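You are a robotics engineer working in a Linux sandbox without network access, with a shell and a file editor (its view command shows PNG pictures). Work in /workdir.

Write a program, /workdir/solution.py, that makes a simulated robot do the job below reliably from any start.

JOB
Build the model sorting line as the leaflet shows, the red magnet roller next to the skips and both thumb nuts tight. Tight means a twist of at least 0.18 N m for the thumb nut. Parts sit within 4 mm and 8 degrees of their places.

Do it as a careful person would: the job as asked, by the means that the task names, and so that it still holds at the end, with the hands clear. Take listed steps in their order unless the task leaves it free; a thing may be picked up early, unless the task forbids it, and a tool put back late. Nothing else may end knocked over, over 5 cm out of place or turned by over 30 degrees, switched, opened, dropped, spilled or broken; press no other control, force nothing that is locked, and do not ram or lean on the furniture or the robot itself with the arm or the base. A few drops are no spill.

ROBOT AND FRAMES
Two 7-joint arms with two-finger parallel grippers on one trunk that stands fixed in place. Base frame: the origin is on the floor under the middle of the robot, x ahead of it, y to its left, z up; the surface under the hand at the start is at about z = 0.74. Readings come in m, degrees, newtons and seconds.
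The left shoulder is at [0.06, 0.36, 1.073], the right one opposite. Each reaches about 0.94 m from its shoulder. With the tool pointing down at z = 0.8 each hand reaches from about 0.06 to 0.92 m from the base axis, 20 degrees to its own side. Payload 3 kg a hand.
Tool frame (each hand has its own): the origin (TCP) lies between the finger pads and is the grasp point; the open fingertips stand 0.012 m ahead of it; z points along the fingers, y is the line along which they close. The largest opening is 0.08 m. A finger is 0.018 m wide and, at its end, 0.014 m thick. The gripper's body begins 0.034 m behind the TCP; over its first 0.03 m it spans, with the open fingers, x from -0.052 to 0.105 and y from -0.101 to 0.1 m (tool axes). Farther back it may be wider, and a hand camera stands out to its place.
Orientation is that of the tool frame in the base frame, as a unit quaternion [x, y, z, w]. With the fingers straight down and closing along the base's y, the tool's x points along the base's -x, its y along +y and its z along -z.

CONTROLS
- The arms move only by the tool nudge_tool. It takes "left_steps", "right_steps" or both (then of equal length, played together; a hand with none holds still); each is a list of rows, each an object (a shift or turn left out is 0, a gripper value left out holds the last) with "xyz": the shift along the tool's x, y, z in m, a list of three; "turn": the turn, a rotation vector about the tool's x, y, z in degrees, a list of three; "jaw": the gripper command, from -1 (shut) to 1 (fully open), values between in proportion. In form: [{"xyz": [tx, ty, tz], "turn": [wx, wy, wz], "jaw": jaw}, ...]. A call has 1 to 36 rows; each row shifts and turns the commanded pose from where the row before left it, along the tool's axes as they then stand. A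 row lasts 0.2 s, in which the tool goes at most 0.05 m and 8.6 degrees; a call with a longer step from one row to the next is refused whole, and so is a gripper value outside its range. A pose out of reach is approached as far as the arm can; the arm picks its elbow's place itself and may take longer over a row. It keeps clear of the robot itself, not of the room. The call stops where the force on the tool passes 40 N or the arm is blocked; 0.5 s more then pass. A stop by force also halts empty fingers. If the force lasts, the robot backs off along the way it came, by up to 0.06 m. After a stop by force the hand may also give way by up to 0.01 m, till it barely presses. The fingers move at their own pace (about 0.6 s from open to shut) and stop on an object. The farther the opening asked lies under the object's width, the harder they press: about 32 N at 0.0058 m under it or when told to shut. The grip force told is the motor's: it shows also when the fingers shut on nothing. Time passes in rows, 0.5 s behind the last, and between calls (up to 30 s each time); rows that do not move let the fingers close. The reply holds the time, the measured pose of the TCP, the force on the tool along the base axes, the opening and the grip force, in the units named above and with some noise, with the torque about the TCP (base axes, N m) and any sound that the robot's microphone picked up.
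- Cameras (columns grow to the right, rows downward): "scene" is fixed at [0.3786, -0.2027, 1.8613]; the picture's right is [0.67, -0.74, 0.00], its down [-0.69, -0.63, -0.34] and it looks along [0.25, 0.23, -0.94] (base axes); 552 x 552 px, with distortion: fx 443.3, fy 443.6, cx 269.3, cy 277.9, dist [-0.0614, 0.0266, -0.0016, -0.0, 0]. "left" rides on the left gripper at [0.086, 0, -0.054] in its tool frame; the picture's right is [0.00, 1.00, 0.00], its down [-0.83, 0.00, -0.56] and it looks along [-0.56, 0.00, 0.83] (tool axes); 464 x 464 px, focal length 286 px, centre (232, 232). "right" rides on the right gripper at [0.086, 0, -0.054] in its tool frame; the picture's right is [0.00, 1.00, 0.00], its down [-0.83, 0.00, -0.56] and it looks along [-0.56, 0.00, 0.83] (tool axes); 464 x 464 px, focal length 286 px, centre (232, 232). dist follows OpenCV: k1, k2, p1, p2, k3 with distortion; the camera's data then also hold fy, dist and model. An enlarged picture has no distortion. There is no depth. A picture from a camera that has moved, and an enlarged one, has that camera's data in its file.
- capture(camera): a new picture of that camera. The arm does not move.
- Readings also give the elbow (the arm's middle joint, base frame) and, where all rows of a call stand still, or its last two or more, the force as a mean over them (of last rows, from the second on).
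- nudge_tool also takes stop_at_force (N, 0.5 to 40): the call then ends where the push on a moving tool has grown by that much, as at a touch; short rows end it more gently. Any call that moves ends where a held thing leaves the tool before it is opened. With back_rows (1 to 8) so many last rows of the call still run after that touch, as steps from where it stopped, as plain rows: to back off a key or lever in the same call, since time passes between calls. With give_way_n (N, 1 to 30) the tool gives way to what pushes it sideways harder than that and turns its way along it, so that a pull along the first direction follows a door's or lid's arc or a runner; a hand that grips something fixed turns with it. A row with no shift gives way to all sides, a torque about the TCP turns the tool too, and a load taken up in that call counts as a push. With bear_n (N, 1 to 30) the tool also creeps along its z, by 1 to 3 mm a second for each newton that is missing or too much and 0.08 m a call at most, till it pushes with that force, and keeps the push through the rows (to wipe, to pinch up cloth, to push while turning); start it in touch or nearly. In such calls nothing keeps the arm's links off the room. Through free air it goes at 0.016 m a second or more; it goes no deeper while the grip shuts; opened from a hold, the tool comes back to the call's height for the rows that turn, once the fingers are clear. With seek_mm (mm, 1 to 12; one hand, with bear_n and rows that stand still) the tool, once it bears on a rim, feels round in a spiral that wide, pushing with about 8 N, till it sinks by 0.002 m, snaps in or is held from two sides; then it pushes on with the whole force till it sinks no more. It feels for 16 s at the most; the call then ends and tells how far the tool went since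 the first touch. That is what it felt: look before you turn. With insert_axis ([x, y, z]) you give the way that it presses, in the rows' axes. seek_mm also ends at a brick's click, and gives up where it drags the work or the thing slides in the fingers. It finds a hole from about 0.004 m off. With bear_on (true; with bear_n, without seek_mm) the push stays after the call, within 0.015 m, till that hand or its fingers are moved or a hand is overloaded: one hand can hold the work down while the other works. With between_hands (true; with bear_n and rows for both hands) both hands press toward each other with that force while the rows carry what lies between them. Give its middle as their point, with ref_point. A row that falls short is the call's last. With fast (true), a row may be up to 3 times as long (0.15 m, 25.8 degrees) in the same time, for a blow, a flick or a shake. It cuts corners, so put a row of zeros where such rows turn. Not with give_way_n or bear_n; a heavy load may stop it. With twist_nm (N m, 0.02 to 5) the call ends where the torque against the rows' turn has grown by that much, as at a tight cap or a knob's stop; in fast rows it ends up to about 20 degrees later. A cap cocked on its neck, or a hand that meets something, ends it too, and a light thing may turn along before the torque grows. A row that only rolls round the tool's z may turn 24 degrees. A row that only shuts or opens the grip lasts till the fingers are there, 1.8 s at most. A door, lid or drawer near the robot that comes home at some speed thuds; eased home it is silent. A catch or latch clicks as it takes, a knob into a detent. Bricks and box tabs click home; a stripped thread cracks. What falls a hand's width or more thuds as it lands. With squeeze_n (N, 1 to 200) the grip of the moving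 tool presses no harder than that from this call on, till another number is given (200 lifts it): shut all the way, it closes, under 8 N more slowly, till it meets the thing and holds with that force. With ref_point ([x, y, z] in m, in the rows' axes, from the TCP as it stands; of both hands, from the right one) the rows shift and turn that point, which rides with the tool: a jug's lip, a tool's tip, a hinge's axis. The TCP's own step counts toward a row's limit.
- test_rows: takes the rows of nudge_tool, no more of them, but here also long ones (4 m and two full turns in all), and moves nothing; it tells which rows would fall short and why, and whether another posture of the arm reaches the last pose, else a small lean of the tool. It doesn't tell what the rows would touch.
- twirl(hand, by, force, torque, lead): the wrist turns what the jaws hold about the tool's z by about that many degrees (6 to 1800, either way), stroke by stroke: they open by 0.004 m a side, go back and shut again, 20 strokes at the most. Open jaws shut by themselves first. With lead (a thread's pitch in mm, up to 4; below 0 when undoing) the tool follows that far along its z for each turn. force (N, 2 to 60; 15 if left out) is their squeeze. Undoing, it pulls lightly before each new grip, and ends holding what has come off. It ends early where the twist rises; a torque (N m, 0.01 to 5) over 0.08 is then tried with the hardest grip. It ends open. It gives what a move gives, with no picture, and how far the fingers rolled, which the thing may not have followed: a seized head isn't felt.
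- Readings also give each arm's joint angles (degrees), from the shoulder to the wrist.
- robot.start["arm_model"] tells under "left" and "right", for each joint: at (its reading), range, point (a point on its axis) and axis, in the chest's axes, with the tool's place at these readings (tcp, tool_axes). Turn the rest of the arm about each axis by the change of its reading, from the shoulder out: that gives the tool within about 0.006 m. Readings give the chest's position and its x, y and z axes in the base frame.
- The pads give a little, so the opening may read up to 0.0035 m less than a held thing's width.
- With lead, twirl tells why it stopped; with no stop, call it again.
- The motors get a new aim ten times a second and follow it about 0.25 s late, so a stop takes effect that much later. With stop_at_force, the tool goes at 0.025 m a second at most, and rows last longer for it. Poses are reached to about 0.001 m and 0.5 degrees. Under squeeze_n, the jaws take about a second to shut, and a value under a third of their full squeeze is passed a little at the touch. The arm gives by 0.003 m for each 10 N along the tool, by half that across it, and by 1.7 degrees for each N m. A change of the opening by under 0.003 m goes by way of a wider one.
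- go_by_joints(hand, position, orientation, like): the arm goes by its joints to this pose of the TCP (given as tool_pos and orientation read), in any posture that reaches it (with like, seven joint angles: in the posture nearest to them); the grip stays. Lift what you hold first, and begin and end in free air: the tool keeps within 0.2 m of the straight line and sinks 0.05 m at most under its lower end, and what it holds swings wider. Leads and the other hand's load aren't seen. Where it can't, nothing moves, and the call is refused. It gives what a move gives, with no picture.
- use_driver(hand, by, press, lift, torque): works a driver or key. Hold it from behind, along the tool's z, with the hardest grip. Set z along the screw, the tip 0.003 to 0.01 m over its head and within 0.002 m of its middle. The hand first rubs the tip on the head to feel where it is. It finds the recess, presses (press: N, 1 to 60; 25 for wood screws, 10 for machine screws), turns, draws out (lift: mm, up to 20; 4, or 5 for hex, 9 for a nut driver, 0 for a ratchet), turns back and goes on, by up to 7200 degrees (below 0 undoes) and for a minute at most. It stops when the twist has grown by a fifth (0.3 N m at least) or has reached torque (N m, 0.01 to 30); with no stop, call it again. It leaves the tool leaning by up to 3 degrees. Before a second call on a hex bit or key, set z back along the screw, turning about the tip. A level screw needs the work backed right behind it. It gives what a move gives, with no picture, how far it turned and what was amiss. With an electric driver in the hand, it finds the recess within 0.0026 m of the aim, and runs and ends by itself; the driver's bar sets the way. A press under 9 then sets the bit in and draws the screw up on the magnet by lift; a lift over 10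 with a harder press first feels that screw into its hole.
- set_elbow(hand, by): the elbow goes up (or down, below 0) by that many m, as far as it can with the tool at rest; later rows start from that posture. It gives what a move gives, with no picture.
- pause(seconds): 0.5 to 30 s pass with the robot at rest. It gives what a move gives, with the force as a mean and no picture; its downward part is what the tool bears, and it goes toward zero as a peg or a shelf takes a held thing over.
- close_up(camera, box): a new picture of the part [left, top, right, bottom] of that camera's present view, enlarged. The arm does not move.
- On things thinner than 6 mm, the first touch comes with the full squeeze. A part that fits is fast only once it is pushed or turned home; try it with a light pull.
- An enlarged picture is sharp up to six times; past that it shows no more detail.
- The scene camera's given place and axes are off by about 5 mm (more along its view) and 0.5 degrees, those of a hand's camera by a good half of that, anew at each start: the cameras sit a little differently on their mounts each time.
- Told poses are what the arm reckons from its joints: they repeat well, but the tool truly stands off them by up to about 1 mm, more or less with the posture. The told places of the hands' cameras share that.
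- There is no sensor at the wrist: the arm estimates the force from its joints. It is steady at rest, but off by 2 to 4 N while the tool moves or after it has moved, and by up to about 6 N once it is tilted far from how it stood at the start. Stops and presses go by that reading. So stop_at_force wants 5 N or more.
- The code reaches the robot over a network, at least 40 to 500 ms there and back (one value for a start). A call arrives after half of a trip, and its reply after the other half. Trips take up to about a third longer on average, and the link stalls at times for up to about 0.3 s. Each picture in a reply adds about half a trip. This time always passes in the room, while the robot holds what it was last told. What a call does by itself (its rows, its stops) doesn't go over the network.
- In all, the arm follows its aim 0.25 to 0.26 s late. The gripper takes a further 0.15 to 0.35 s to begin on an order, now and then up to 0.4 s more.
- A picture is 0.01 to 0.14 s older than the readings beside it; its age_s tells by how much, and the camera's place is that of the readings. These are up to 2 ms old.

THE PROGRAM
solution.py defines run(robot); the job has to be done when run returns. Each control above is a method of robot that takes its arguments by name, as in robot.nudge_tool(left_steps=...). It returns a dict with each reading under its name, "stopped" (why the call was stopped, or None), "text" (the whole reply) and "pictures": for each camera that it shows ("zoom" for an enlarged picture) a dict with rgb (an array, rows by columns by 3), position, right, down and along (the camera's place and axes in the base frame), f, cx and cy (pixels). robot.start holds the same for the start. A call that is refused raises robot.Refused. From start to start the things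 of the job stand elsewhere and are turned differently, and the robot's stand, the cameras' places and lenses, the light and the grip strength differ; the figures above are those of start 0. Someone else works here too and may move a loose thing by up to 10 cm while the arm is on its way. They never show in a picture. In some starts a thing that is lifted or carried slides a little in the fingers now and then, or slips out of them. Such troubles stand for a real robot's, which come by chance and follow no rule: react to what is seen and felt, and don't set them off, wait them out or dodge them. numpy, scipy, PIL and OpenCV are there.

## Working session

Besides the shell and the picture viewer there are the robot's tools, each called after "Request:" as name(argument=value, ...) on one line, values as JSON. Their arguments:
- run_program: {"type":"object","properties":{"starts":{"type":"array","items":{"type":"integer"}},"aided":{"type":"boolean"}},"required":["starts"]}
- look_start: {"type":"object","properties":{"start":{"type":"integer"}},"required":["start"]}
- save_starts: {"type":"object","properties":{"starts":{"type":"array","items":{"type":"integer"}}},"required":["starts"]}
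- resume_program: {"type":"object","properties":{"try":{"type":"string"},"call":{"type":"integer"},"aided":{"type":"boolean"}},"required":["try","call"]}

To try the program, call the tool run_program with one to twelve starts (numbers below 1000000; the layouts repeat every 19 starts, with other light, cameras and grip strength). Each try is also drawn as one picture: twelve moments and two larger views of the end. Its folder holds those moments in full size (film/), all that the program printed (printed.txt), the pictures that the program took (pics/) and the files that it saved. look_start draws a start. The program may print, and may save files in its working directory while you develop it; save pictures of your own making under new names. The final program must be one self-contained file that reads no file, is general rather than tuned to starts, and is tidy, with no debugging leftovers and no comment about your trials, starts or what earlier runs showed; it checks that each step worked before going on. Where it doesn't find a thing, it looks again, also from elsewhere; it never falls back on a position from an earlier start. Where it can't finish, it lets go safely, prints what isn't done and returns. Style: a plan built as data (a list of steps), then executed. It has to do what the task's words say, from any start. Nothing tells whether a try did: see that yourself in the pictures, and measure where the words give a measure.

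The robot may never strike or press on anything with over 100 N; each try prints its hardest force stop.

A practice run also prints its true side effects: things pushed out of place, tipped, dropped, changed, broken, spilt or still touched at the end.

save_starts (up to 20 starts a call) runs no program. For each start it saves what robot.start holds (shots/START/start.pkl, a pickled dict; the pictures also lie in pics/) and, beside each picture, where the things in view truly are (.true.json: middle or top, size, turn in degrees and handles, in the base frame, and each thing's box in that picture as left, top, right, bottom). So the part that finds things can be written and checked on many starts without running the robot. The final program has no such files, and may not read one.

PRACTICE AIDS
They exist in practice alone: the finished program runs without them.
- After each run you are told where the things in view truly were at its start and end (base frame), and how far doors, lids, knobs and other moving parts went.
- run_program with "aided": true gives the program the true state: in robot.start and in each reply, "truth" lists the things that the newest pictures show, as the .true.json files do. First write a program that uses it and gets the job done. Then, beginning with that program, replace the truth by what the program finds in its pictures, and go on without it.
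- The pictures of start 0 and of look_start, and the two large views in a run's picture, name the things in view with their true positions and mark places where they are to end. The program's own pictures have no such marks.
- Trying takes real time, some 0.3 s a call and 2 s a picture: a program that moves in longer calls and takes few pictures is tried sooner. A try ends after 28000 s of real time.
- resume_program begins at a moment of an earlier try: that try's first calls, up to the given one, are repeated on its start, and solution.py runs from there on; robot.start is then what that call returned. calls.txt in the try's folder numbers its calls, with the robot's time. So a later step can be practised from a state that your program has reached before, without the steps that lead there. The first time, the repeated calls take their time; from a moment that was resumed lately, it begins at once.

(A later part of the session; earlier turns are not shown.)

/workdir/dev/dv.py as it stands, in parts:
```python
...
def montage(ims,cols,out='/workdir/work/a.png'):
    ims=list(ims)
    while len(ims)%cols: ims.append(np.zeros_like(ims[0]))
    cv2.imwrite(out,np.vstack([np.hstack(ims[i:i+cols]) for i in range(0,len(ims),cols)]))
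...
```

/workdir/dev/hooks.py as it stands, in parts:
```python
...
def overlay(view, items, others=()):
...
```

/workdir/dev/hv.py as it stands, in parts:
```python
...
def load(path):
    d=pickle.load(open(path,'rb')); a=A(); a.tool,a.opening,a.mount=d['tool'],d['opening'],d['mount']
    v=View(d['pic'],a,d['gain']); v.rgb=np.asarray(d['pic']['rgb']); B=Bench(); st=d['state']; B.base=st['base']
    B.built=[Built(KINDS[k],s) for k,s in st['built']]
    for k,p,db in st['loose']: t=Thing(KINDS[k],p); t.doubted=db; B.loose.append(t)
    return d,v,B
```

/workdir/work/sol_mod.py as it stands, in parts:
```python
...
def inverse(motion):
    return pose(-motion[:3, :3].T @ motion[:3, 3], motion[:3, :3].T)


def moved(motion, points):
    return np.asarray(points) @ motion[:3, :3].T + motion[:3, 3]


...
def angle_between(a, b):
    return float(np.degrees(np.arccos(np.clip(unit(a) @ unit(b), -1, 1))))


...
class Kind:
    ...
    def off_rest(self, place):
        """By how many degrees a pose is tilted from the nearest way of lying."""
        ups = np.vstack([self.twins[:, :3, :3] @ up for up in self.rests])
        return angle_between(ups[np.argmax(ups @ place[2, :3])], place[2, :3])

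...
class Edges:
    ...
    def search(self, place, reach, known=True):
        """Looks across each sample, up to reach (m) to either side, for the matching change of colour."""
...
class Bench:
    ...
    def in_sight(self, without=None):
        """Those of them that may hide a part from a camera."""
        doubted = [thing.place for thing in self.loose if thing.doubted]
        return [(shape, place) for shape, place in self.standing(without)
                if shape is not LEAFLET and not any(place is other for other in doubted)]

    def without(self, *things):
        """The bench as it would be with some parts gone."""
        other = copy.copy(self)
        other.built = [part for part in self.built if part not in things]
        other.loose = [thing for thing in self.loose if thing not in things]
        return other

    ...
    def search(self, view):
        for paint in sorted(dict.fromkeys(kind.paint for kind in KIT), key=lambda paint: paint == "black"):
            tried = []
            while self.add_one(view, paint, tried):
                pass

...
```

```bash
cd /workdir && cat dev/hooks.py dev/drop.py dev/hv.py dev/t_cov.py dev/t_det.py dev/t_conf.py dev/mj.py dev/t_job.py; ls runs | tail -30; du -sh runs
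```

```text
# ======== development hooks (not part of the final program) ========
import pickle, time, traceback, os
np.set_printoptions(precision=2, suppress=True, linewidth=200)
DEV = dict(n=0, t0=time.time(), truth=None, save=True)
def tw(T):
    t = to_twist(T); return np.r_[t[:3] * 1e3, np.degrees(t[3:])].round(2)
def log(*a):
    with open('log.txt', 'a') as f: print(f'[{DEV["n"]}]', *a, file=f)
def wrap(obj, name):
    def deco(f):
        old = getattr(obj, name)
        setattr(obj, name, lambda *a, **k: f(old, *a, **k))
    return deco
@wrap(View, '__init__')
def _(old, s, picture, arm, gain):
    old(s, picture, arm, gain); s.rgb = np.asarray(picture['rgb']); s.pic = picture; s.opening = arm.opening; s.gain = gain
def overlay(view, items, others=()):
    im = view.rgb[:, :, ::-1].copy()
    for shape, place in items:
        e = Edges(shape, place, view, [o for o in others if o[1] is not place])
        if not len(e.points): continue
        e.search(place, 0.7 * MM); m = e.misses(place)
        for (u, v), t, mm, ps in zip(view.project(moved(place, e.points))[0], e.trust, m, e.pixel_size):
            c = (0, 255, 0) if t > 0.3 and abs(mm) < ps + 0.25 * MM else ((0, 0, 255) if t <= 0.3 else (255, 0, 255))
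            cv2.circle(im, (int(round(u * 4)), int(round(v * 4))), 4, c, -1, shift=2)
    return im[::-1, ::-1].copy()
def snap(tag, view, items, others=()):
    os.makedirs('dbg', exist_ok=True); DEV['k'] = DEV.get('k', 0) + 1
    name = f'dbg/{DEV["k"]:03d}_{DEV["n"]}_{tag}'
    cv2.imwrite(name + '.jpg', overlay(view, items, others), [cv2.IMWRITE_JPEG_QUALITY, 88])
    return name
def dump(name, view, **extra):
    pickle.dump(dict(pic={k: view.pic[k] for k in ('rgb', 'f', 'cx', 'cy')}, tool=view.tool, opening=view.opening, gain=view.gain, mount=view.arm.mount, **extra), open(name + '.pkl', 'wb'))
def state(bench):
    return dict(base=bench.base, built=[(p.kind.name, p.seat) for p in bench.built], loose=[(t.kind.name, t.place, t.doubted) for t in bench.loose])
class Counting:
    def __init__(s, robot): s._r = robot; s.start = robot.start; s.Refused = robot.Refused
    def __getattr__(s, name):
        f = getattr(s._r, name)
        def g(**k):
            DEV['n'] += 1
            if DEV['n'] > DEV.get('cap', 750): raise KeyboardInterrupt('cap')
            r = f(**k); DEV['reply'] = r; DEV['time'] = r.get('time_s', DEV.get('time'))
            if r.get('truth'): DEV['truth'] = r['truth']
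            txt = r.get('text', '')
            stops = [l for l in txt.splitlines() if l.startswith('stops so far')]
            new_stop = stops and stops != DEV.get('stops'); DEV['stops'] = stops or DEV.get('stops')
            if new_stop: log('  FORCE STOP', [fr.name + ':' + str(fr.lineno) for fr in traceback.extract_stack()[-14:-1] if fr.name not in ('_', '<lambda>')], r.get('left_wrist_force'), r.get('right_wrist_force'))
            if name in ('twirl',) or new_stop or 'sound' in txt.lower() or 'heard' in txt.lower():
                log('  reply', name, {a: b for a, b in k.items() if 'steps' not in a}, '|', r.get('stopped'), '|', ' '.join(l for l in txt.splitlines() if not l.startswith(('left_', 'right_', 'chest', 'time_s')))[:400])
            return r
        return g
LAST = {}
_fit = fit_shape
def fit_shape(shape, place, views, firm, others=(), *a, **k):
    f = _fit(shape, place, views, firm, others, *a, **k); LAST.update(fit=f, views=views, shape=shape, others=others, start=place); return f
@wrap(Arm, 'calibrate')
def _(old, s, view, base):
    b = old(s, view, base); log(s.name, 'mount', tw(inverse(NOMINAL_MOUNT) @ s.mount), 'base', tw(b.place), round(b.support, 2)); snap('calib', view, [(BASE, b.place)]); return b
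@wrap(Bench, 'scan')
def _(old, s, arm):
    before = {id(t): t.doubted for t in s.loose}; st = state(s); t0 = time.process_time(); n0 = DEV['n']
    v = old(s, arm)
    ch = [('+' if id(t) not in before else '?') + f'{t.kind.name} {moved(inverse(s.base), t.middle) * 1e3} tilt {angle_between(t.place[:3, 2], Z):.0f}' for t in s.loose if before.get(id(t)) != t.doubted]
    if ch or DEV['n'] - n0 > 1:
        log('scan', arm.name, f'{time.process_time() - t0:.1f}s {DEV["n"] - n0} pics', '; '.join(ch))
        dump(snap('scan', v, [(t.kind.shape, t.place) for t in s.loose], s.in_sight()), v, state=st)
    return v
@wrap(Bench, 'make_out')
def _(old, s, view, guesses):
    before = list(s.loose); n0 = DEV['n']; st = state(s); others = s.in_sight(); old(s, view, guesses)
    new = [t for t in s.loose if t not in before]
    if DEV['n'] > n0:
        v = LAST['views'][0]
        dump(snap('found' if new else 'reject', v, [(t.kind.shape, t.place) for t in new] or [(LAST['shape'], LAST['fit'].place)], others), v, state=st, guesses=[(k.name, p) for k, p in guesses])
@wrap(Bench, 'examine')
def _(old, s, arm, thing):
    p = thing.place; LAST.clear()
    DEV['examining'] = True
    try: return old(s, arm, thing)
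    finally: DEV['examining'] = False
@wrap(Arm, 'measure_held')
def _(old, s, view, others):
    g = s.held.grasp.tool; kind = s.held.kind
    try: old(s, view, others)
    finally:
        v = LAST['views'][0]; (shape, place), = s.load()
        f = _fit(shape, place, [v], firmness(.001, .001), others, (0.5,))
        log('held', kind.name, 'change(tool)', tw(inverse(s.held.grasp.tool) @ g), 'support', round(f.support, 2), 'opening', s.opening)
        dump(snap('held', v, [(shape, place)], others), v, grasp=g, kind=kind.name, state=state(DEV['job'].bench))
@wrap(Bench, 'refit_base')
def _(old, s, views, others=()):
    b = s.base
    try: return old(s, views, others)
    finally:
        log('base', tw(inverse(s.first_base) @ LAST['fit'].place), 'support', round(LAST['fit'].support, 2))
        for v in {id(v): v for v in views}.values(): dump(snap('base', v, [(LAST['shape'], LAST['fit'].place)], LAST['others']), v, state=state(s), first=s.first_base, before=b, held=v.arm.held and (v.arm.held.kind.name, v.arm.held.grasp.tool))
@wrap(Bench, 'sight')
def _(old, s, view, kind, starts, thing=None):
    f = old(s, view, kind, starts, thing); v = LAST['views'][0]; tag = 'examine' if DEV.get('examining') else 'sight'
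    log(tag, kind.name, 'off', (moved(f.place, kind.shape.centre) - moved(starts[0], kind.shape.centre)) * 1e3, round(kind.off_seat(f.place, starts[0])[1], 1), 'support', round(f.support, 2))
    dump(snap(tag, v, [(kind.shape, f.place)], s.in_sight(thing)), v, state=state(s), starts=starts, place=starts[0], kind=kind.name)
    return f
@wrap(Arm, 'press')
def _(old, s, force, **k):
    t = s.tool; r = old(s, force, **k); log('  press', k, (s.tool[:3, 3] - t[:3, 3]) * 1e3, s.force, (r or '')[30:70]); return r
@wrap(Arm, 'glide')
def _(old, s, poses, step=30, opening=None, **limits):
    f0 = s.force; r = old(s, poses, step, opening, **limits)
    if limits or DEV.get('verbose'): log('  glide off', (s.tool[:3, 3] - poses[-1][:3, 3]) * 1e3, tw(s.tool @ inverse(poses[-1]))[3:], 'dF', s.force - f0, (r or '')[:17])
    return r
@wrap(Arm, 'move')
def _(old, s, poses, within=2.0, *a, **k):
    n0 = DEV['n']; old(s, poses, within, *a, **k)
    if within <= 1: log('  move', DEV['n'] - n0, 'calls off', (s.tool[:3, 3] - poses[-1][:3, 3]) * 1e3, tw(s.tool @ inverse(poses[-1]))[3:])
@wrap(Job, '__init__')
def _(old, s, robot):
    DEV['job'] = s; old(s, Counting(robot))
@wrap(Job, 'take')
def _(old, s, move):
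    arm, thing, grasp, cost = move
    log('TAKE', arm.name, thing.kind.name, moved(inverse(s.bench.base), thing.middle) * 1e3, 'grasp', grasp.tool[:3, 3] * 1e3, 'x', grasp.tool[:3, 0], 'z', grasp.tool[:3, 2], f'cost {cost:.1f} cpu {time.process_time():.0f} real {time.time() - DEV["t0"]:.0f} sim {DEV["time"]}')
    return old(s, move)
_sb = Setback.__init__
def _init(s, *a): log('SETBACK', *a); Exception.__init__(s, *a)
Setback.__init__ = _init
_run = run
def run(robot):
    try: (globals().get('dev_run') or _run)(robot)
    except (Exception, KeyboardInterrupt): log(traceback.format_exc()[-900:])
    log('END', 'todo', len(DEV['job'].todo) if 'job' in DEV else '', 'sim', DEV.get('time'), f'cpu {time.process_time():.0f} real {time.time() - DEV["t0"]:.0f}')

DEV['cap'] = 1000
@wrap(Job, 'aim')
def _(old, s, arm, step):
    if 'rng' not in DEV: DEV['rng'] = np.random.default_rng(int(abs(s.bench.first_base[:3, 3].sum()) * 1e7)); DEV['dropped'] = set()
    key = (step.kind.name, step.where)
    odds = {FRAME: 0.3, ROLLER: 0.12, MAGNET_ROLLER: 0.3, YELLOW_SKIP: 0.35, GREEN_SKIP: 0.35, CHUTE: 0.4, PILLAR: 0.3, BRIDGE: 0.45, NUT: 0.35}[step.kind]
    if key not in DEV['dropped']:
        DEV['dropped'].add(key); DEV['drop'] = DEV['rng'].random() < odds
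    try: return old(s, arm, step)
    finally: DEV['drop'] = False
@wrap(Arm, 'nudge')
def _(old, s, rows, **limits):
    if DEV.get('drop') and s.held and len(rows) > 8:
        DEV['drop'] = False; k = int(len(rows) * DEV['rng'].uniform(0.3, 0.9)); rows = [dict(r) for r in rows[:min(k, 35)]]
        rows[-3]['jaw'] = jaw(s.held.grasp.width + 0.012)
        s.call('nudge_tool', **{f'{s.name}_steps': rows}); log('FORCED DROP', s.held.kind.name, 'over', moved(inverse(DEV['job'].bench.base), s.tool[:3, 3]) * 1e3)
        s.call('nudge_tool', **{f'{s.name}_steps': [{'jaw': -1}, {}]})
        if s.opening < max(s.held.grasp.width - 6 * MM, s.held.grasp.width / 3): raise s.loss('slipped out of the fingers')
        raise Setback('drop failed')
    return old(s, rows, **limits)
for _n in ('put_down', 'hand_over', 'make_room', 'roundabout'):
    @wrap(Job, _n)
    def _(old, s, *a, _n=_n, **k):
        t0 = time.process_time(); log('>>', _n, k); r = old(s, *a, **k); log('<<', _n, bool(r), f'{time.process_time() - t0:.1f}s'); return r
from dv import *
KINDS={k.name:k for k in KIT}
class A: pass
def load(path):
    d=pickle.load(open(path,'rb')); a=A(); a.tool,a.opening,a.mount=d['tool'],d['opening'],d['mount']
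    v=View(d['pic'],a,d['gain']); v.rgb=np.asarray(d['pic']['rgb']); B=Bench(); st=d['state']; B.base=st['base']
    B.built=[Built(KINDS[k],s) for k,s in st['built']]
    for k,p,db in st['loose']: t=Thing(KINDS[k],p); t.doubted=db; B.loose.append(t)
    return d,v,B
"""coverage of recovery planning: kind x rest x random place"""
from hv import *
from t_plan import R, bench
import time
from multiprocessing import Pool
STEP={FRAME:1,ROLLER:4,YELLOW_SKIP:7,GREEN_SKIP:8,CHUTE:9,PILLAR:10,BRIDGE:12,NUT:13}
def setup(n,kind,up,rng):
    job=Job(R(n)); job.bench=B=bench(n); i=STEP[kind]
    for st in PLAN[:i]: B.loose.remove(B.at_hand(st.kind)[0]); B.built.append(Built(st.kind,st.seat))
    for t in B.at_hand(kind): B.loose.remove(t)
    ob=Obstacles(B.standing())
    while 1:
        xy=np.r_[rng.uniform(-160,200),rng.uniform(-400,350),0]*MM
        p=kind.resting(turn(Z,rng.uniform(0,360))@aligning(up,Z),B.floor_under(moved(B.base,xy)))
        if ob.clearance([(kind.shape,lifted(p,1))],MM)>0.5*MM and Obstacles(B.ground()).clearance([(kind.shape,lifted(p,1))],MM)>0: break
    th=Thing(kind,p); B.loose.append(th); return job,B,th,PLAN[i]
def one(a):
    k,r,seed=a; kind=list(STEP)[k]; rng=np.random.default_rng(seed); n=int(rng.integers(19))
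    from t_plan import ST
    n=sorted(ST)[n%len(ST)]
    job,B,th,st=setup(n,kind,kind.rests[r],rng); seat=B.base@st.seat; t=time.time()
    m=best_move(job.arms,B,[th],seat,[]); tag='D'
    if m is None:
        m=job.roundabout(th,seat)
        if m is None: tag='-'
        else:
            b=B.without(th); held=Held(kind,m.grasp); taker=job.other(m.arm)
            if spare_stance(b,m.arm,held,[Z],3): tag='P'
            else:
                h=best_handover(b,m.arm,taker,held,grasps_for(b,taker,kind,seat)); tag='H' if h else 'T'
                if h:
                    g=m.arm; park=lambda a:pose((0.42,a.side*0.53,1.008))@DOWN
                    g.tool=h.place@m.grasp.tool; g.opening=m.grasp.width; g.held=held; g.roll=g.posture(g.tool)[1]
                    taker.tool=park(taker); taker.roll=taker.posture(taker.tool)[1]
                    try: free_way(b.under(g.bulk()),taker,way_out(h.place@h.grasp.tool)[1],0.08)
                    except Setback: tag+='!in'
                    taker.tool=h.place@h.grasp.tool; taker.opening=h.grasp.width; taker.held=Held(kind,h.grasp); g.held=None; g.tool=way_out(g.tool)[1]
                    try: free_way(b.under(taker.bulk()),g,park(g),h.giver_opening)
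                    except Setback: tag+='!out'
                    tag+=f'{angle_between(g.tool[:3,2],-Z):.0f}'
    xy=moved(inverse(B.base),th.middle)[:2]*1e3
    return f"{tag}{'' if m is None else f':{m.cost:.1f}'}"+(f'@{n},{xy[0]:.0f},{xy[1]:.0f}' if tag[0] in '-T' else '')+(f'({time.time()-t:.0f}s)' if time.time()-t>15 else '')
if __name__=='__main__':
    N=int(os.environ.get('N',8)); pool=Pool(2)
    for k,kind in enumerate(STEP):
        if sys.argv[1:] and not any(w in kind.name for w in sys.argv[1:]): continue
        for r,up in enumerate(kind.rests):
            print(kind.name,up.round(1),' '.join(pool.map(one,[(k,r,1000*k+100*r+s) for s in range(N)],1)),flush=True)
from dv import *
import time
L=pickle.load(open('/workdir/work/layouts.pkl','rb')); DATA=pickle.load(open('/workdir/work/survey.pkl','rb'))
NAME={'side frame':FRAME,'roller':ROLLER,'magnet roller':MAGNET_ROLLER,'yellow skip':YELLOW_SKIP,'green skip':GREEN_SKIP,'feed chute':CHUTE,'pillar':PILLAR,'camera bridge':BRIDGE,'thumb nut':NUT}
class R:
    def __init__(s,st): s.start=st; s.zooms=0
    def set(s,st):
        s.st=st; s.big=np.zeros((464*3,464*3,3),np.float32); g=np.asarray(st['pic']['rgb'],np.float32)
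        for (l,t,r,b),p in st['tiles']:
            im=cv2.resize(np.asarray(p['rgb'],np.float32),((r-l)*3,(b-t)*3),interpolation=cv2.INTER_CUBIC)
            s.big[t*3:b*3,l*3:r*3]=im*g[t:b,l:r].mean()/im.mean()
    def capture(s,camera): return dict(pictures={camera:s.st['pic']})
    def close_up(s,camera,box):
        l,t,r,b=box; s.zooms+=1; k=464/(r-l); p=s.st['pic']
        im=cv2.resize(s.big[t*3:b*3,l*3:r*3],(464,464),interpolation=cv2.INTER_CUBIC if k>3 else cv2.INTER_AREA)
        return dict(pictures=dict(zoom=dict(rgb=np.clip(im,0,255).astype(np.uint8),f=p['f']*k,cx=(p['cx']-l)*k,cy=(p['cy']-t)*k)))
_v=View.__init__
def vi(s,p,a,g): _v(s,p,a,g); s.rgb=np.asarray(p['rgb'])
View.__init__=vi
def stations(n):
    s=pickle.load(open(f'/workdir/shots/{n%19}/start.pkl','rb')); r=R(s); arms={h:Arm(r,h) for h in ('right','left')}
    for st in DATA[n]['stations']:
        a=arms[st['hand']]; a.tool,a.mount,a.opening,a.gain=st['tool'],st['mount'],st['opening'],st['gain']; r.set(st); yield a
def desc(n,th):
    d,tt=min(((np.linalg.norm(th.middle-x['centre']),x) for x in L[n%19][1] if NAME.get(x['name']) is th.kind),key=lambda x:x[0],default=(9,None))
    return f"{th.kind.name[:3]}{th.kind.name.split()[-1][:3]} {d*1e3:.0f}/{angle_between(th.place[:3,2],Z):.0f}"
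def one(n):
    B=Bench(); B.base=DATA[n]['base']; out=[]; ims=[]
    for k,a in enumerate(stations(n)):
        before={id(t):t.doubted for t in B.loose}; keep=list(B.loose); t=time.process_time(); z=a.robot.zooms; v=B.scan(a)
        new=[('+' if id(t) not in before else '?')+desc(n,t) for t in B.loose if before.get(id(t))!=t.doubted]
        new=[x for x in new if not (x[0]=='+' and x[4:7] in ('rol','fra') and int(x.split()[1].split('/')[0])<4)]
        out.append(f'  {k} {time.process_time()-t:.0f}s z{a.robot.zooms-z} '+' '.join(new))
        ims.append(overlay(v,[(th.kind.shape,th.place) for th in B.loose]))
    return f'{n}'+''.join(out)+'  LACK '+' '.join(k.name for k in KIT if B.lacking(k)),ims
if __name__=='__main__':
    from multiprocessing import Pool
    ns=list(map(int,sys.argv[1:])) or list(DATA); allims=[]
    for txt,ims in Pool(2).imap(one,ns): print(txt,flush=True); allims+=ims[1:4]
    montage(allims,3)
import sys,glob; sys.path.insert(0,'dev')
from hv import *
K={k.name:k for k in KIT}
rows={}
for f in sorted(glob.glob('runs/025_*/dbg/*_sight.pkl')):
    d,view,bench=load(f); kind=K[d['kind']]; starts=d['starts']
    if len(starts)!=3: continue
    out=[]
    for slack in (2.5,1.2):
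        firm=firmness(slack,slack,pose(kind.shape.centre)); others=bench.in_sight()
        fits=[fit_shape(kind.shape,s,[view],firm,others) for s in starts+[starts[0]@a for a in kind.aliases]]
        best=max(range(len(fits)),key=lambda i:fits[i].evidence+(5*MM if i==0 and slack<2 else 0))
        dist,ang=kind.off_seat(fits[best].place,starts[0]); out+= [dist*1e3,ang,fits[best].support]
    rows.setdefault(kind.name,[]).append(out)
for k,v in rows.items():
    v=np.array(v); print(k,len(v),'max',v.max(0)[[0,1,3,4]].round(1),'mean',v.mean(0)[[0,1,3,4]].round(1),'min support',v.min(0)[[2,5]].round(2))
import sys,cv2,numpy as np,os
cols=int(sys.argv[1]); sc=float(sys.argv[2]); ims=[]
for f in [f for f in sys.argv[3:] if f[-3:] in ('jpg','png')]:
    im=cv2.imread(f); im=cv2.resize(im,None,fx=sc,fy=sc,interpolation=cv2.INTER_AREA if sc<1 else cv2.INTER_CUBIC)
    cv2.putText(im,os.path.basename(f)[:-4],(2,12),0,.45,(255,0,0),1); ims.append(im)
while len(ims)%cols: ims.append(np.zeros_like(ims[0]))
cv2.imwrite('/workdir/work/a.png',np.vstack([np.hstack(ims[i:i+cols]) for i in range(0,len(ims),cols)]))
"""offline dry run of the job's choices"""
from hv import *
from t_plan import R, bench, ST
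import time, io
from multiprocessing import Pool
VERB=float(os.environ.get('VERB',3))
class Dry(Job):
    def look_closer(s,t): pass
    def take_stock(s,k): pass
    def take(s,m):
        s.tried.append(m.grasp); s.bench.loose.remove(m.thing); m.arm.held=Held(m.thing.kind,m.grasp)
        if m.cost>VERB or s.setbacks or m.thing.kind is not s.todo[0].kind: s.out.append(f'  take {m.arm.name} {m.thing.kind.name} {moved(inverse(s.bench.base),m.thing.middle)[:2]*1e3} g{m.grasp.tool[:3,3]*1e3} z{m.grasp.tool[:3,2].round(1)} {m.cost:.1f}')
    def put_down(s,arm,upright=False):
        kind=arm.held.kind; st=spare_stance(s.bench,arm,arm.held,[Z] if upright else kind.rests,1)
        if st: s.bench.loose.append(Thing(kind,st.place)); arm.held=None; s.out.append(f'  put {moved(inverse(s.bench.base),st.place[:3,3])[:2]*1e3} {st.cost:.1f}')
        return st is not None
    def hand_over(s,g,seat):
        t=s.other(g); p=best_handover(s.bench,g,t,g.held,grasps_for(s.bench,t,g.held.kind,seat))
        if p: t.held=Held(g.held.kind,p.grasp); g.held=None; s.out.append('  handover')
        return p is not None
    def fit(s,step):
        if s.holder() is None: s.take(s.choose(step))
        arm=s.holder(); s.seating(arm,step); arm.held=None; s.bench.built.append(Built(step.kind,step.seat))
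    def tighten(s,step): pass
def dry(job):
    job.out=[]
    S.print=lambda *a: job.out.append('   '+' '.join(map(str,a)))
    try: job.work()
    except Impasse as e: job.out.append(f'  IMPASSE {e}')
    return job.out
def one(n):
    job=Dry(R(n)); job.bench=bench(n); t=time.time(); out=dry(job)
    return f'layout {n} {time.time()-t:.0f}s'+''.join('\n'+o for o in out)
if __name__=='__main__':
    for t in Pool(2).imap(one,list(map(int,sys.argv[1:])) or sorted(ST)): print(t,flush=True)
023_start67
023_start68
024_start59
025_start57
025_start60
025_start61
025_start62
025_start63
025_start64
025_start65
025_start68
025_start75
025_start78
025_start86
025_start87
026_start62
027_start62
028_start68
029_start100
029_start101
029_start102
029_start104
029_start107
029_start109
029_start111
029_start95
029_start96
029_start97
029_start98
029_start99
7.2G	runs
```

```bash
cd /workdir && for s in 95 96 97 99 100 101 104 107; do echo "== $s"; grep -n "FORCED DROP" runs/029_start$s/log.txt | tail -1; grep -v "glide\|move\|base \[" runs/029_start$s/log.txt | tail -7 | cut -c1-200; ls runs/029_start$s/dbg/*.pkl | tail -4 | xargs -n1 basename | tr '\n' ' '; echo; done; cat dev/dv.py
```

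```text
== 95
184:[426] FORCED DROP thumb nut over [ 39.34 -25.1  141.38]
[599] scan left 1.0s 2 pics 
[603] scan right 1.2s 2 pics 
[612] scan right 1.1s 2 pics 
[622] scan left 0.9s 2 pics 
[644] scan left 1.1s 3 pics 
[655] scan right 1.2s 3 pics 
[659] END todo 3 sim 1326.5 cpu 140 real 1916
166_644_scan.pkl 167_654_reject.pkl 168_655_reject.pkl 169_655_scan.pkl 
== 96
42:[128] FORCED DROP red magnet roller over [  4.12  -8.34 133.73]
[282] scan right 0.9s 2 pics 
[292] scan right 0.9s 3 pics 
[303] scan right 0.7s 2 pics 
[316] scan right 1.1s 2 pics 
[325] scan right 0.5s 2 pics 
[334] scan right 0.6s 2 pics 
[342] END todo 15 sim 841.5 cpu 85 real 1054
090_325_reject.pkl 091_325_scan.pkl 092_334_reject.pkl 093_334_scan.pkl 
== 97
38:[106] FORCED DROP black roller over [ 13.76 199.71 135.88]
[204] examine black roller off [ 0.07 -0.01 -0.62] 0.1 support 0.97
[204] SETBACK no black roller can be taken as it was seen to lie
[204] >> roundabout {}
[204] << roundabout False 9.6s
[207] examine black roller off [ 0.02 -0.05 -0.78] 0.1 support 0.97
[207] SETBACK no black roller can be taken as it was seen to lie
[208] END todo 11 sim 470.3 cpu 204 real 949
066_198_examine.pkl 067_201_examine.pkl 068_204_examine.pkl 069_207_examine.pkl 
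== 99
107:[273] FORCED DROP feed chute over [ 14.92 109.27 220.03]
[302] examine feed chute off [ 0.03 -0.04 -0.21] 0.0 support 0.99
[302] SETBACK no feed chute can be taken as it was seen to lie
[302] >> roundabout {}
[302] << roundabout False 0.6s
[305] examine feed chute off [-0.02  0.15 -0.19] 0.0 support 0.98
[305] SETBACK no feed chute can be taken as it was seen to lie
[306] END todo 8 sim 501.6 cpu 84 real 863
091_296_examine.pkl 092_299_examine.pkl 093_302_examine.pkl 094_305_examine.pkl 
== 100
28:[85] FORCED DROP red magnet roller over [ -1.46 -65.91 113.2 ]
[332] scan right 0.8s 2 pics 
[343] scan right 0.7s 2 pics 
[351] scan left 0.5s 2 pics 
[355] scan right 0.6s 2 pics 
[364] scan right 0.6s 2 pics 
[369] scan right 0.7s 2 pics 
[373] END todo 15 sim 832.5 cpu 87 real 1134
104_364_reject.pkl 105_364_scan.pkl 106_369_reject.pkl 107_369_scan.pkl 
== 101
55:[154] FORCED DROP black roller over [  3.34  83.87 134.08]
[232] examine black roller off [-0.33  0.02  0.81] 0.2 support 0.81
[232] SETBACK no black roller can be taken as it was seen to lie
[232] >> roundabout {}
[232] << roundabout False 14.9s
[235] examine black roller off [-0.63  0.06  0.28] 0.3 support 0.8
[235] SETBACK no black roller can be taken as it was seen to lie
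[236] END todo 11 sim 561.7 cpu 262 real 1113
071_226_examine.pkl 072_229_examine.pkl 073_232_examine.pkl 074_235_examine.pkl 
== 104
32:[89] FORCED DROP red magnet roller over [ 16.95 219.44 134.8 ]
[125] >> make_room {}
[125] << make_room False 4.9s
[125] >> roundabout {}
[125] << roundabout False 9.7s
[128] examine red magnet roller off [-0.68  0.11  0.05] 0.2 support 0.95
[128] SETBACK no red magnet roller can be taken as it was seen to lie
[129] END todo 15 sim 433.4 cpu 306 real 947
049_119_examine.pkl 050_122_examine.pkl 051_125_examine.pkl 052_128_examine.pkl 
== 107
139:[344] FORCED DROP pillar over [-36.44   6.18 205.22]
[766] scan right 0.6s 3 pics 
[770] scan left 0.4s 2 pics 
[784] SETBACK the right arm does not reach its pose
[789] scan right 0.3s 2 pics 
[795] scan left 0.5s 2 pics 
[814] scan left 0.5s 2 pics 
[815] END todo 6 sim 1931.3 cpu 131 real 2533
178_795_reject.pkl 179_795_scan.pkl 180_814_reject.pkl 181_814_scan.pkl 
"""offline helpers"""
import glob,pickle,sys,os
import numpy as np,cv2
np.set_printoptions(precision=3,suppress=True,linewidth=200)
_src=''.join(open(f).read() for f in sorted(glob.glob('/workdir/src/[0-9]*.py')))
open('/workdir/work/sol_mod.py','w').write(_src)
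sys.path.insert(0,'/workdir/work')
from sol_mod import *
import sol_mod as S
_a=np.radians(34.22)
NOM=pose((0.086,0,-0.0537),np.array([[0,1,0],[-np.cos(_a),0,-np.sin(_a)],[-np.sin(_a),0,np.cos(_a)]]).T)
class FakeArm:
    def __init__(s): s.mount=NOM.copy(); s.tool=np.eye(4); s.opening=0.08
def told(p): return pose(p['position'],np.array([unit(p['right']),unit(p['down']),unit(p['along'])]).T)
def loadview(path,arm,h='right'):
    p=pickle.load(open(path+'.pkl','rb')); r=p.get('reply',{})
    if h+'_tool_pos' in r:
        arm.tool=pose(r[h+'_tool_pos'],Rotation.from_quat(r[h+'_orientation']).as_matrix()); arm.opening=r[h+'_opening']
    else: arm.tool=told(p)@inverse(NOM)
    return mkview(p,arm)
def mkview(p,arm,gain=1):
    v=View(p,arm,gain); v.rgb=np.asarray(p['rgb']); v.opening=arm.opening; return v
def overlay(view,items,scale=1,reach=0.7,others=()):
    im=cv2.resize(view.rgb[:,:,::-1],None,fx=scale,fy=scale,interpolation=cv2.INTER_CUBIC)
    for shape,place in items:
        e=Edges(shape,place,view,others)
        if not len(e.points): continue
        e.search(place,reach*MM); m=e.misses(place)
        px=view.project(moved(place,e.points))[0]
        for (u,v),t,mm,ps in zip(px,e.trust,m,e.pixel_size):
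            c=(0,255,0) if t>0.3 and abs(mm)<ps+0.25*MM else ((0,0,255) if t<=0.3 else (255,0,255))
            cv2.circle(im,(int(round(((u+.5)*scale-.5)*4)),int(round(((v+.5)*scale-.5)*4))),4,c,-1,shift=2)
    return im[::-1,::-1].copy()
def montage(ims,cols,out='/workdir/work/a.png'):
    ims=list(ims)
    while len(ims)%cols: ims.append(np.zeros_like(ims[0]))
    cv2.imwrite(out,np.vstack([np.hstack(ims[i:i+cols]) for i in range(0,len(ims),cols)]))
def tw(T):
    t=to_twist(T); return np.r_[t[:3]*1e3,np.degrees(t[3:])].round(2)
```

```bash
cd /workdir && python3 dev/mj.py 4 0.8 runs/029_start97/dbg/069*.jpg runs/029_start99/dbg/094*.jpg runs/029_start101/dbg/074*.jpg runs/029_start104/dbg/052*.jpg runs/029_start96/dbg/093*.jpg runs/029_start100/dbg/107*.jpg runs/029_start95/dbg/169*.jpg runs/029_start107/dbg/181*.jpg; for s in 95 96 100 107; do ls runs/029_start$s/dbg/*scan.pkl | tail -22 | xargs -n1 basename | tr '\n' ' '; echo; done
```

```text
033_74_scan.pkl 037_78_scan.pkl 088_267_scan.pkl 091_285_scan.pkl 096_318_scan.pkl 125_431_scan.pkl 130_437_scan.pkl 132_458_scan.pkl 134_462_scan.pkl 136_468_scan.pkl 138_473_scan.pkl 146_569_scan.pkl 149_573_scan.pkl 151_582_scan.pkl 153_590_scan.pkl 155_595_scan.pkl 157_599_scan.pkl 159_603_scan.pkl 161_612_scan.pkl 163_622_scan.pkl 166_644_scan.pkl 169_655_scan.pkl 
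032_80_scan.pkl 033_82_scan.pkl 039_99_scan.pkl 050_136_scan.pkl 052_149_scan.pkl 055_156_scan.pkl 057_160_scan.pkl 059_169_scan.pkl 062_213_scan.pkl 065_232_scan.pkl 067_235_scan.pkl 069_238_scan.pkl 071_244_scan.pkl 074_257_scan.pkl 077_265_scan.pkl 080_271_scan.pkl 082_282_scan.pkl 085_292_scan.pkl 087_303_scan.pkl 089_316_scan.pkl 091_325_scan.pkl 093_334_scan.pkl 
065_168_scan.pkl 067_176_scan.pkl 069_180_scan.pkl 071_189_scan.pkl 073_194_scan.pkl 075_229_scan.pkl 077_254_scan.pkl 079_267_scan.pkl 081_270_scan.pkl 083_281_scan.pkl 085_286_scan.pkl 087_293_scan.pkl 089_300_scan.pkl 091_307_scan.pkl 093_316_scan.pkl 095_325_scan.pkl 097_332_scan.pkl 099_343_scan.pkl 101_351_scan.pkl 103_355_scan.pkl 105_364_scan.pkl 107_369_scan.pkl 
128_561_scan.pkl 132_585_scan.pkl 136_606_scan.pkl 138_609_scan.pkl 140_613_scan.pkl 142_617_scan.pkl 144_633_scan.pkl 146_645_scan.pkl 149_691_scan.pkl 151_694_scan.pkl 153_700_scan.pkl 155_716_scan.pkl 158_721_scan.pkl 161_731_scan.pkl 163_737_scan.pkl 167_744_scan.pkl 170_762_scan.pkl 173_766_scan.pkl 175_770_scan.pkl 177_789_scan.pkl 179_795_scan.pkl 181_814_scan.pkl 
```

View /workdir/work/a.png

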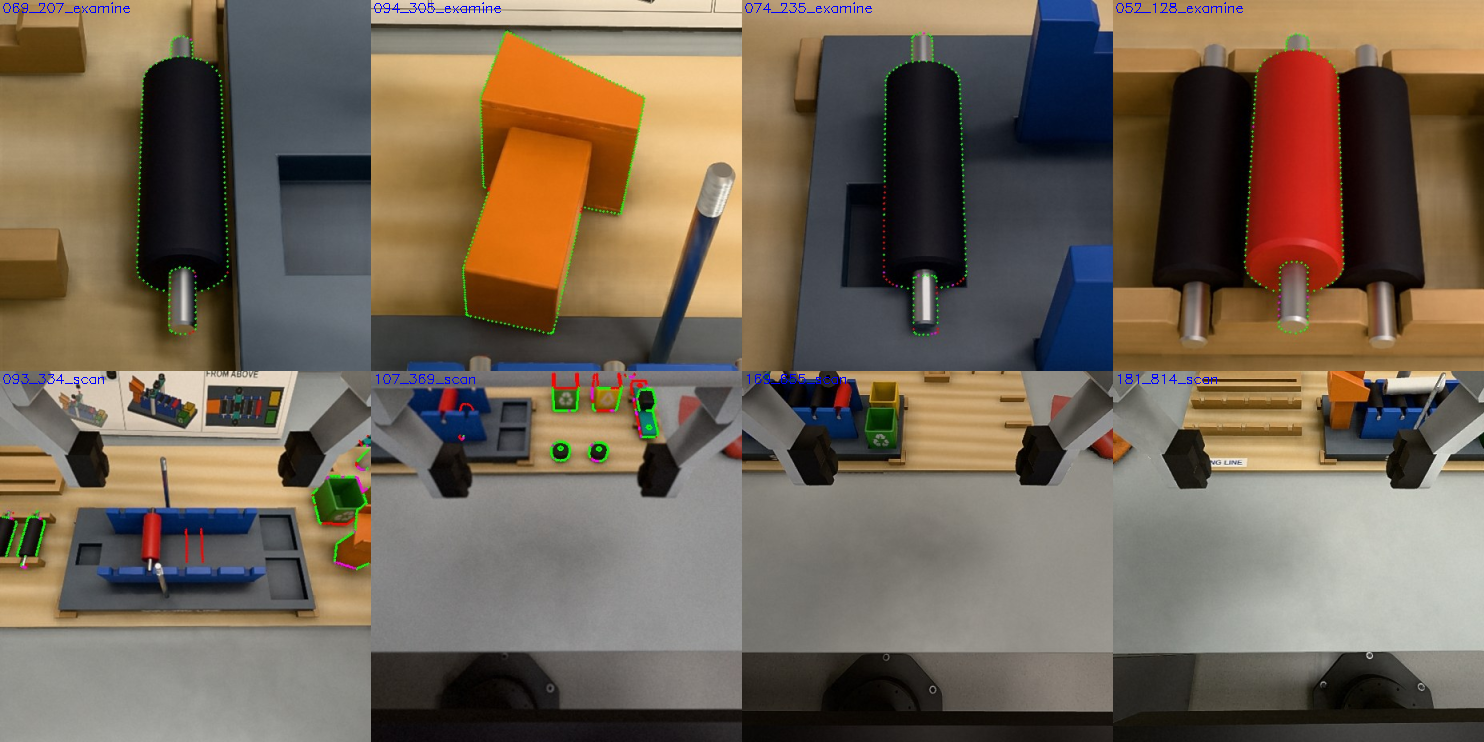

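```bash
cd /workdir && cp -r src work/src_029 && cat > dev/t_on.py <<'EOF'
"""search for parts that lie on the model, on saved scans"""
from hv import *
import time
from multiprocessing import Pool
def one(f):
    d,v,B=load(f); v.arm.close_up=lambda view,points: view; B.upset=True
    before=list(B.loose); t=time.process_time(); B.search(v)
    new=[th for th in B.loose if th not in before]
    txt=f"{f[9:17]} {os.path.basename(f)[:-9]} {time.process_time()-t:.0f}s "+'; '.join(f"{th.kind.name} {(moved(inverse(B.base),th.middle)*1e3).round(0)} rest {th.kind.off_rest(th.place):.0f} tilt {angle_between(th.place[:3,2],Z):.0f}" for th in new)
    im=overlay(v,[(th.kind.shape,th.place) for th in new],others=B.without(*new).in_sight()); cv2.putText(im,txt[:16],(2,12),0,.45,(255,0,0),1)
    return txt,im,bool(new)
if __name__=='__main__':
    ims=[]
    for txt,im,new in Pool(2).imap(one,sys.argv[1:]):
        print(txt,flush=True)
        if new or os.environ.get('ALL'): ims.append(cv2.resize(im,None,fx=.8,fy=.8,interpolation=cv2.INTER_AREA))
    if ims: montage(ims[:16],4)
EOF
python3 dev/mj.py 6 0.55 $(ls runs/029_start96/dbg/*scan.jpg | tail -19 | head -6) $(ls runs/029_start100/dbg/*scan.jpg | tail -26 | head -6) $(ls runs/029_start95/dbg/*scan.jpg | tail -17 | head -6) $(ls runs/029_start107/dbg/*scan.jpg | awk -F_ '$3>344' | head -6)
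```

```text
(no output)
```

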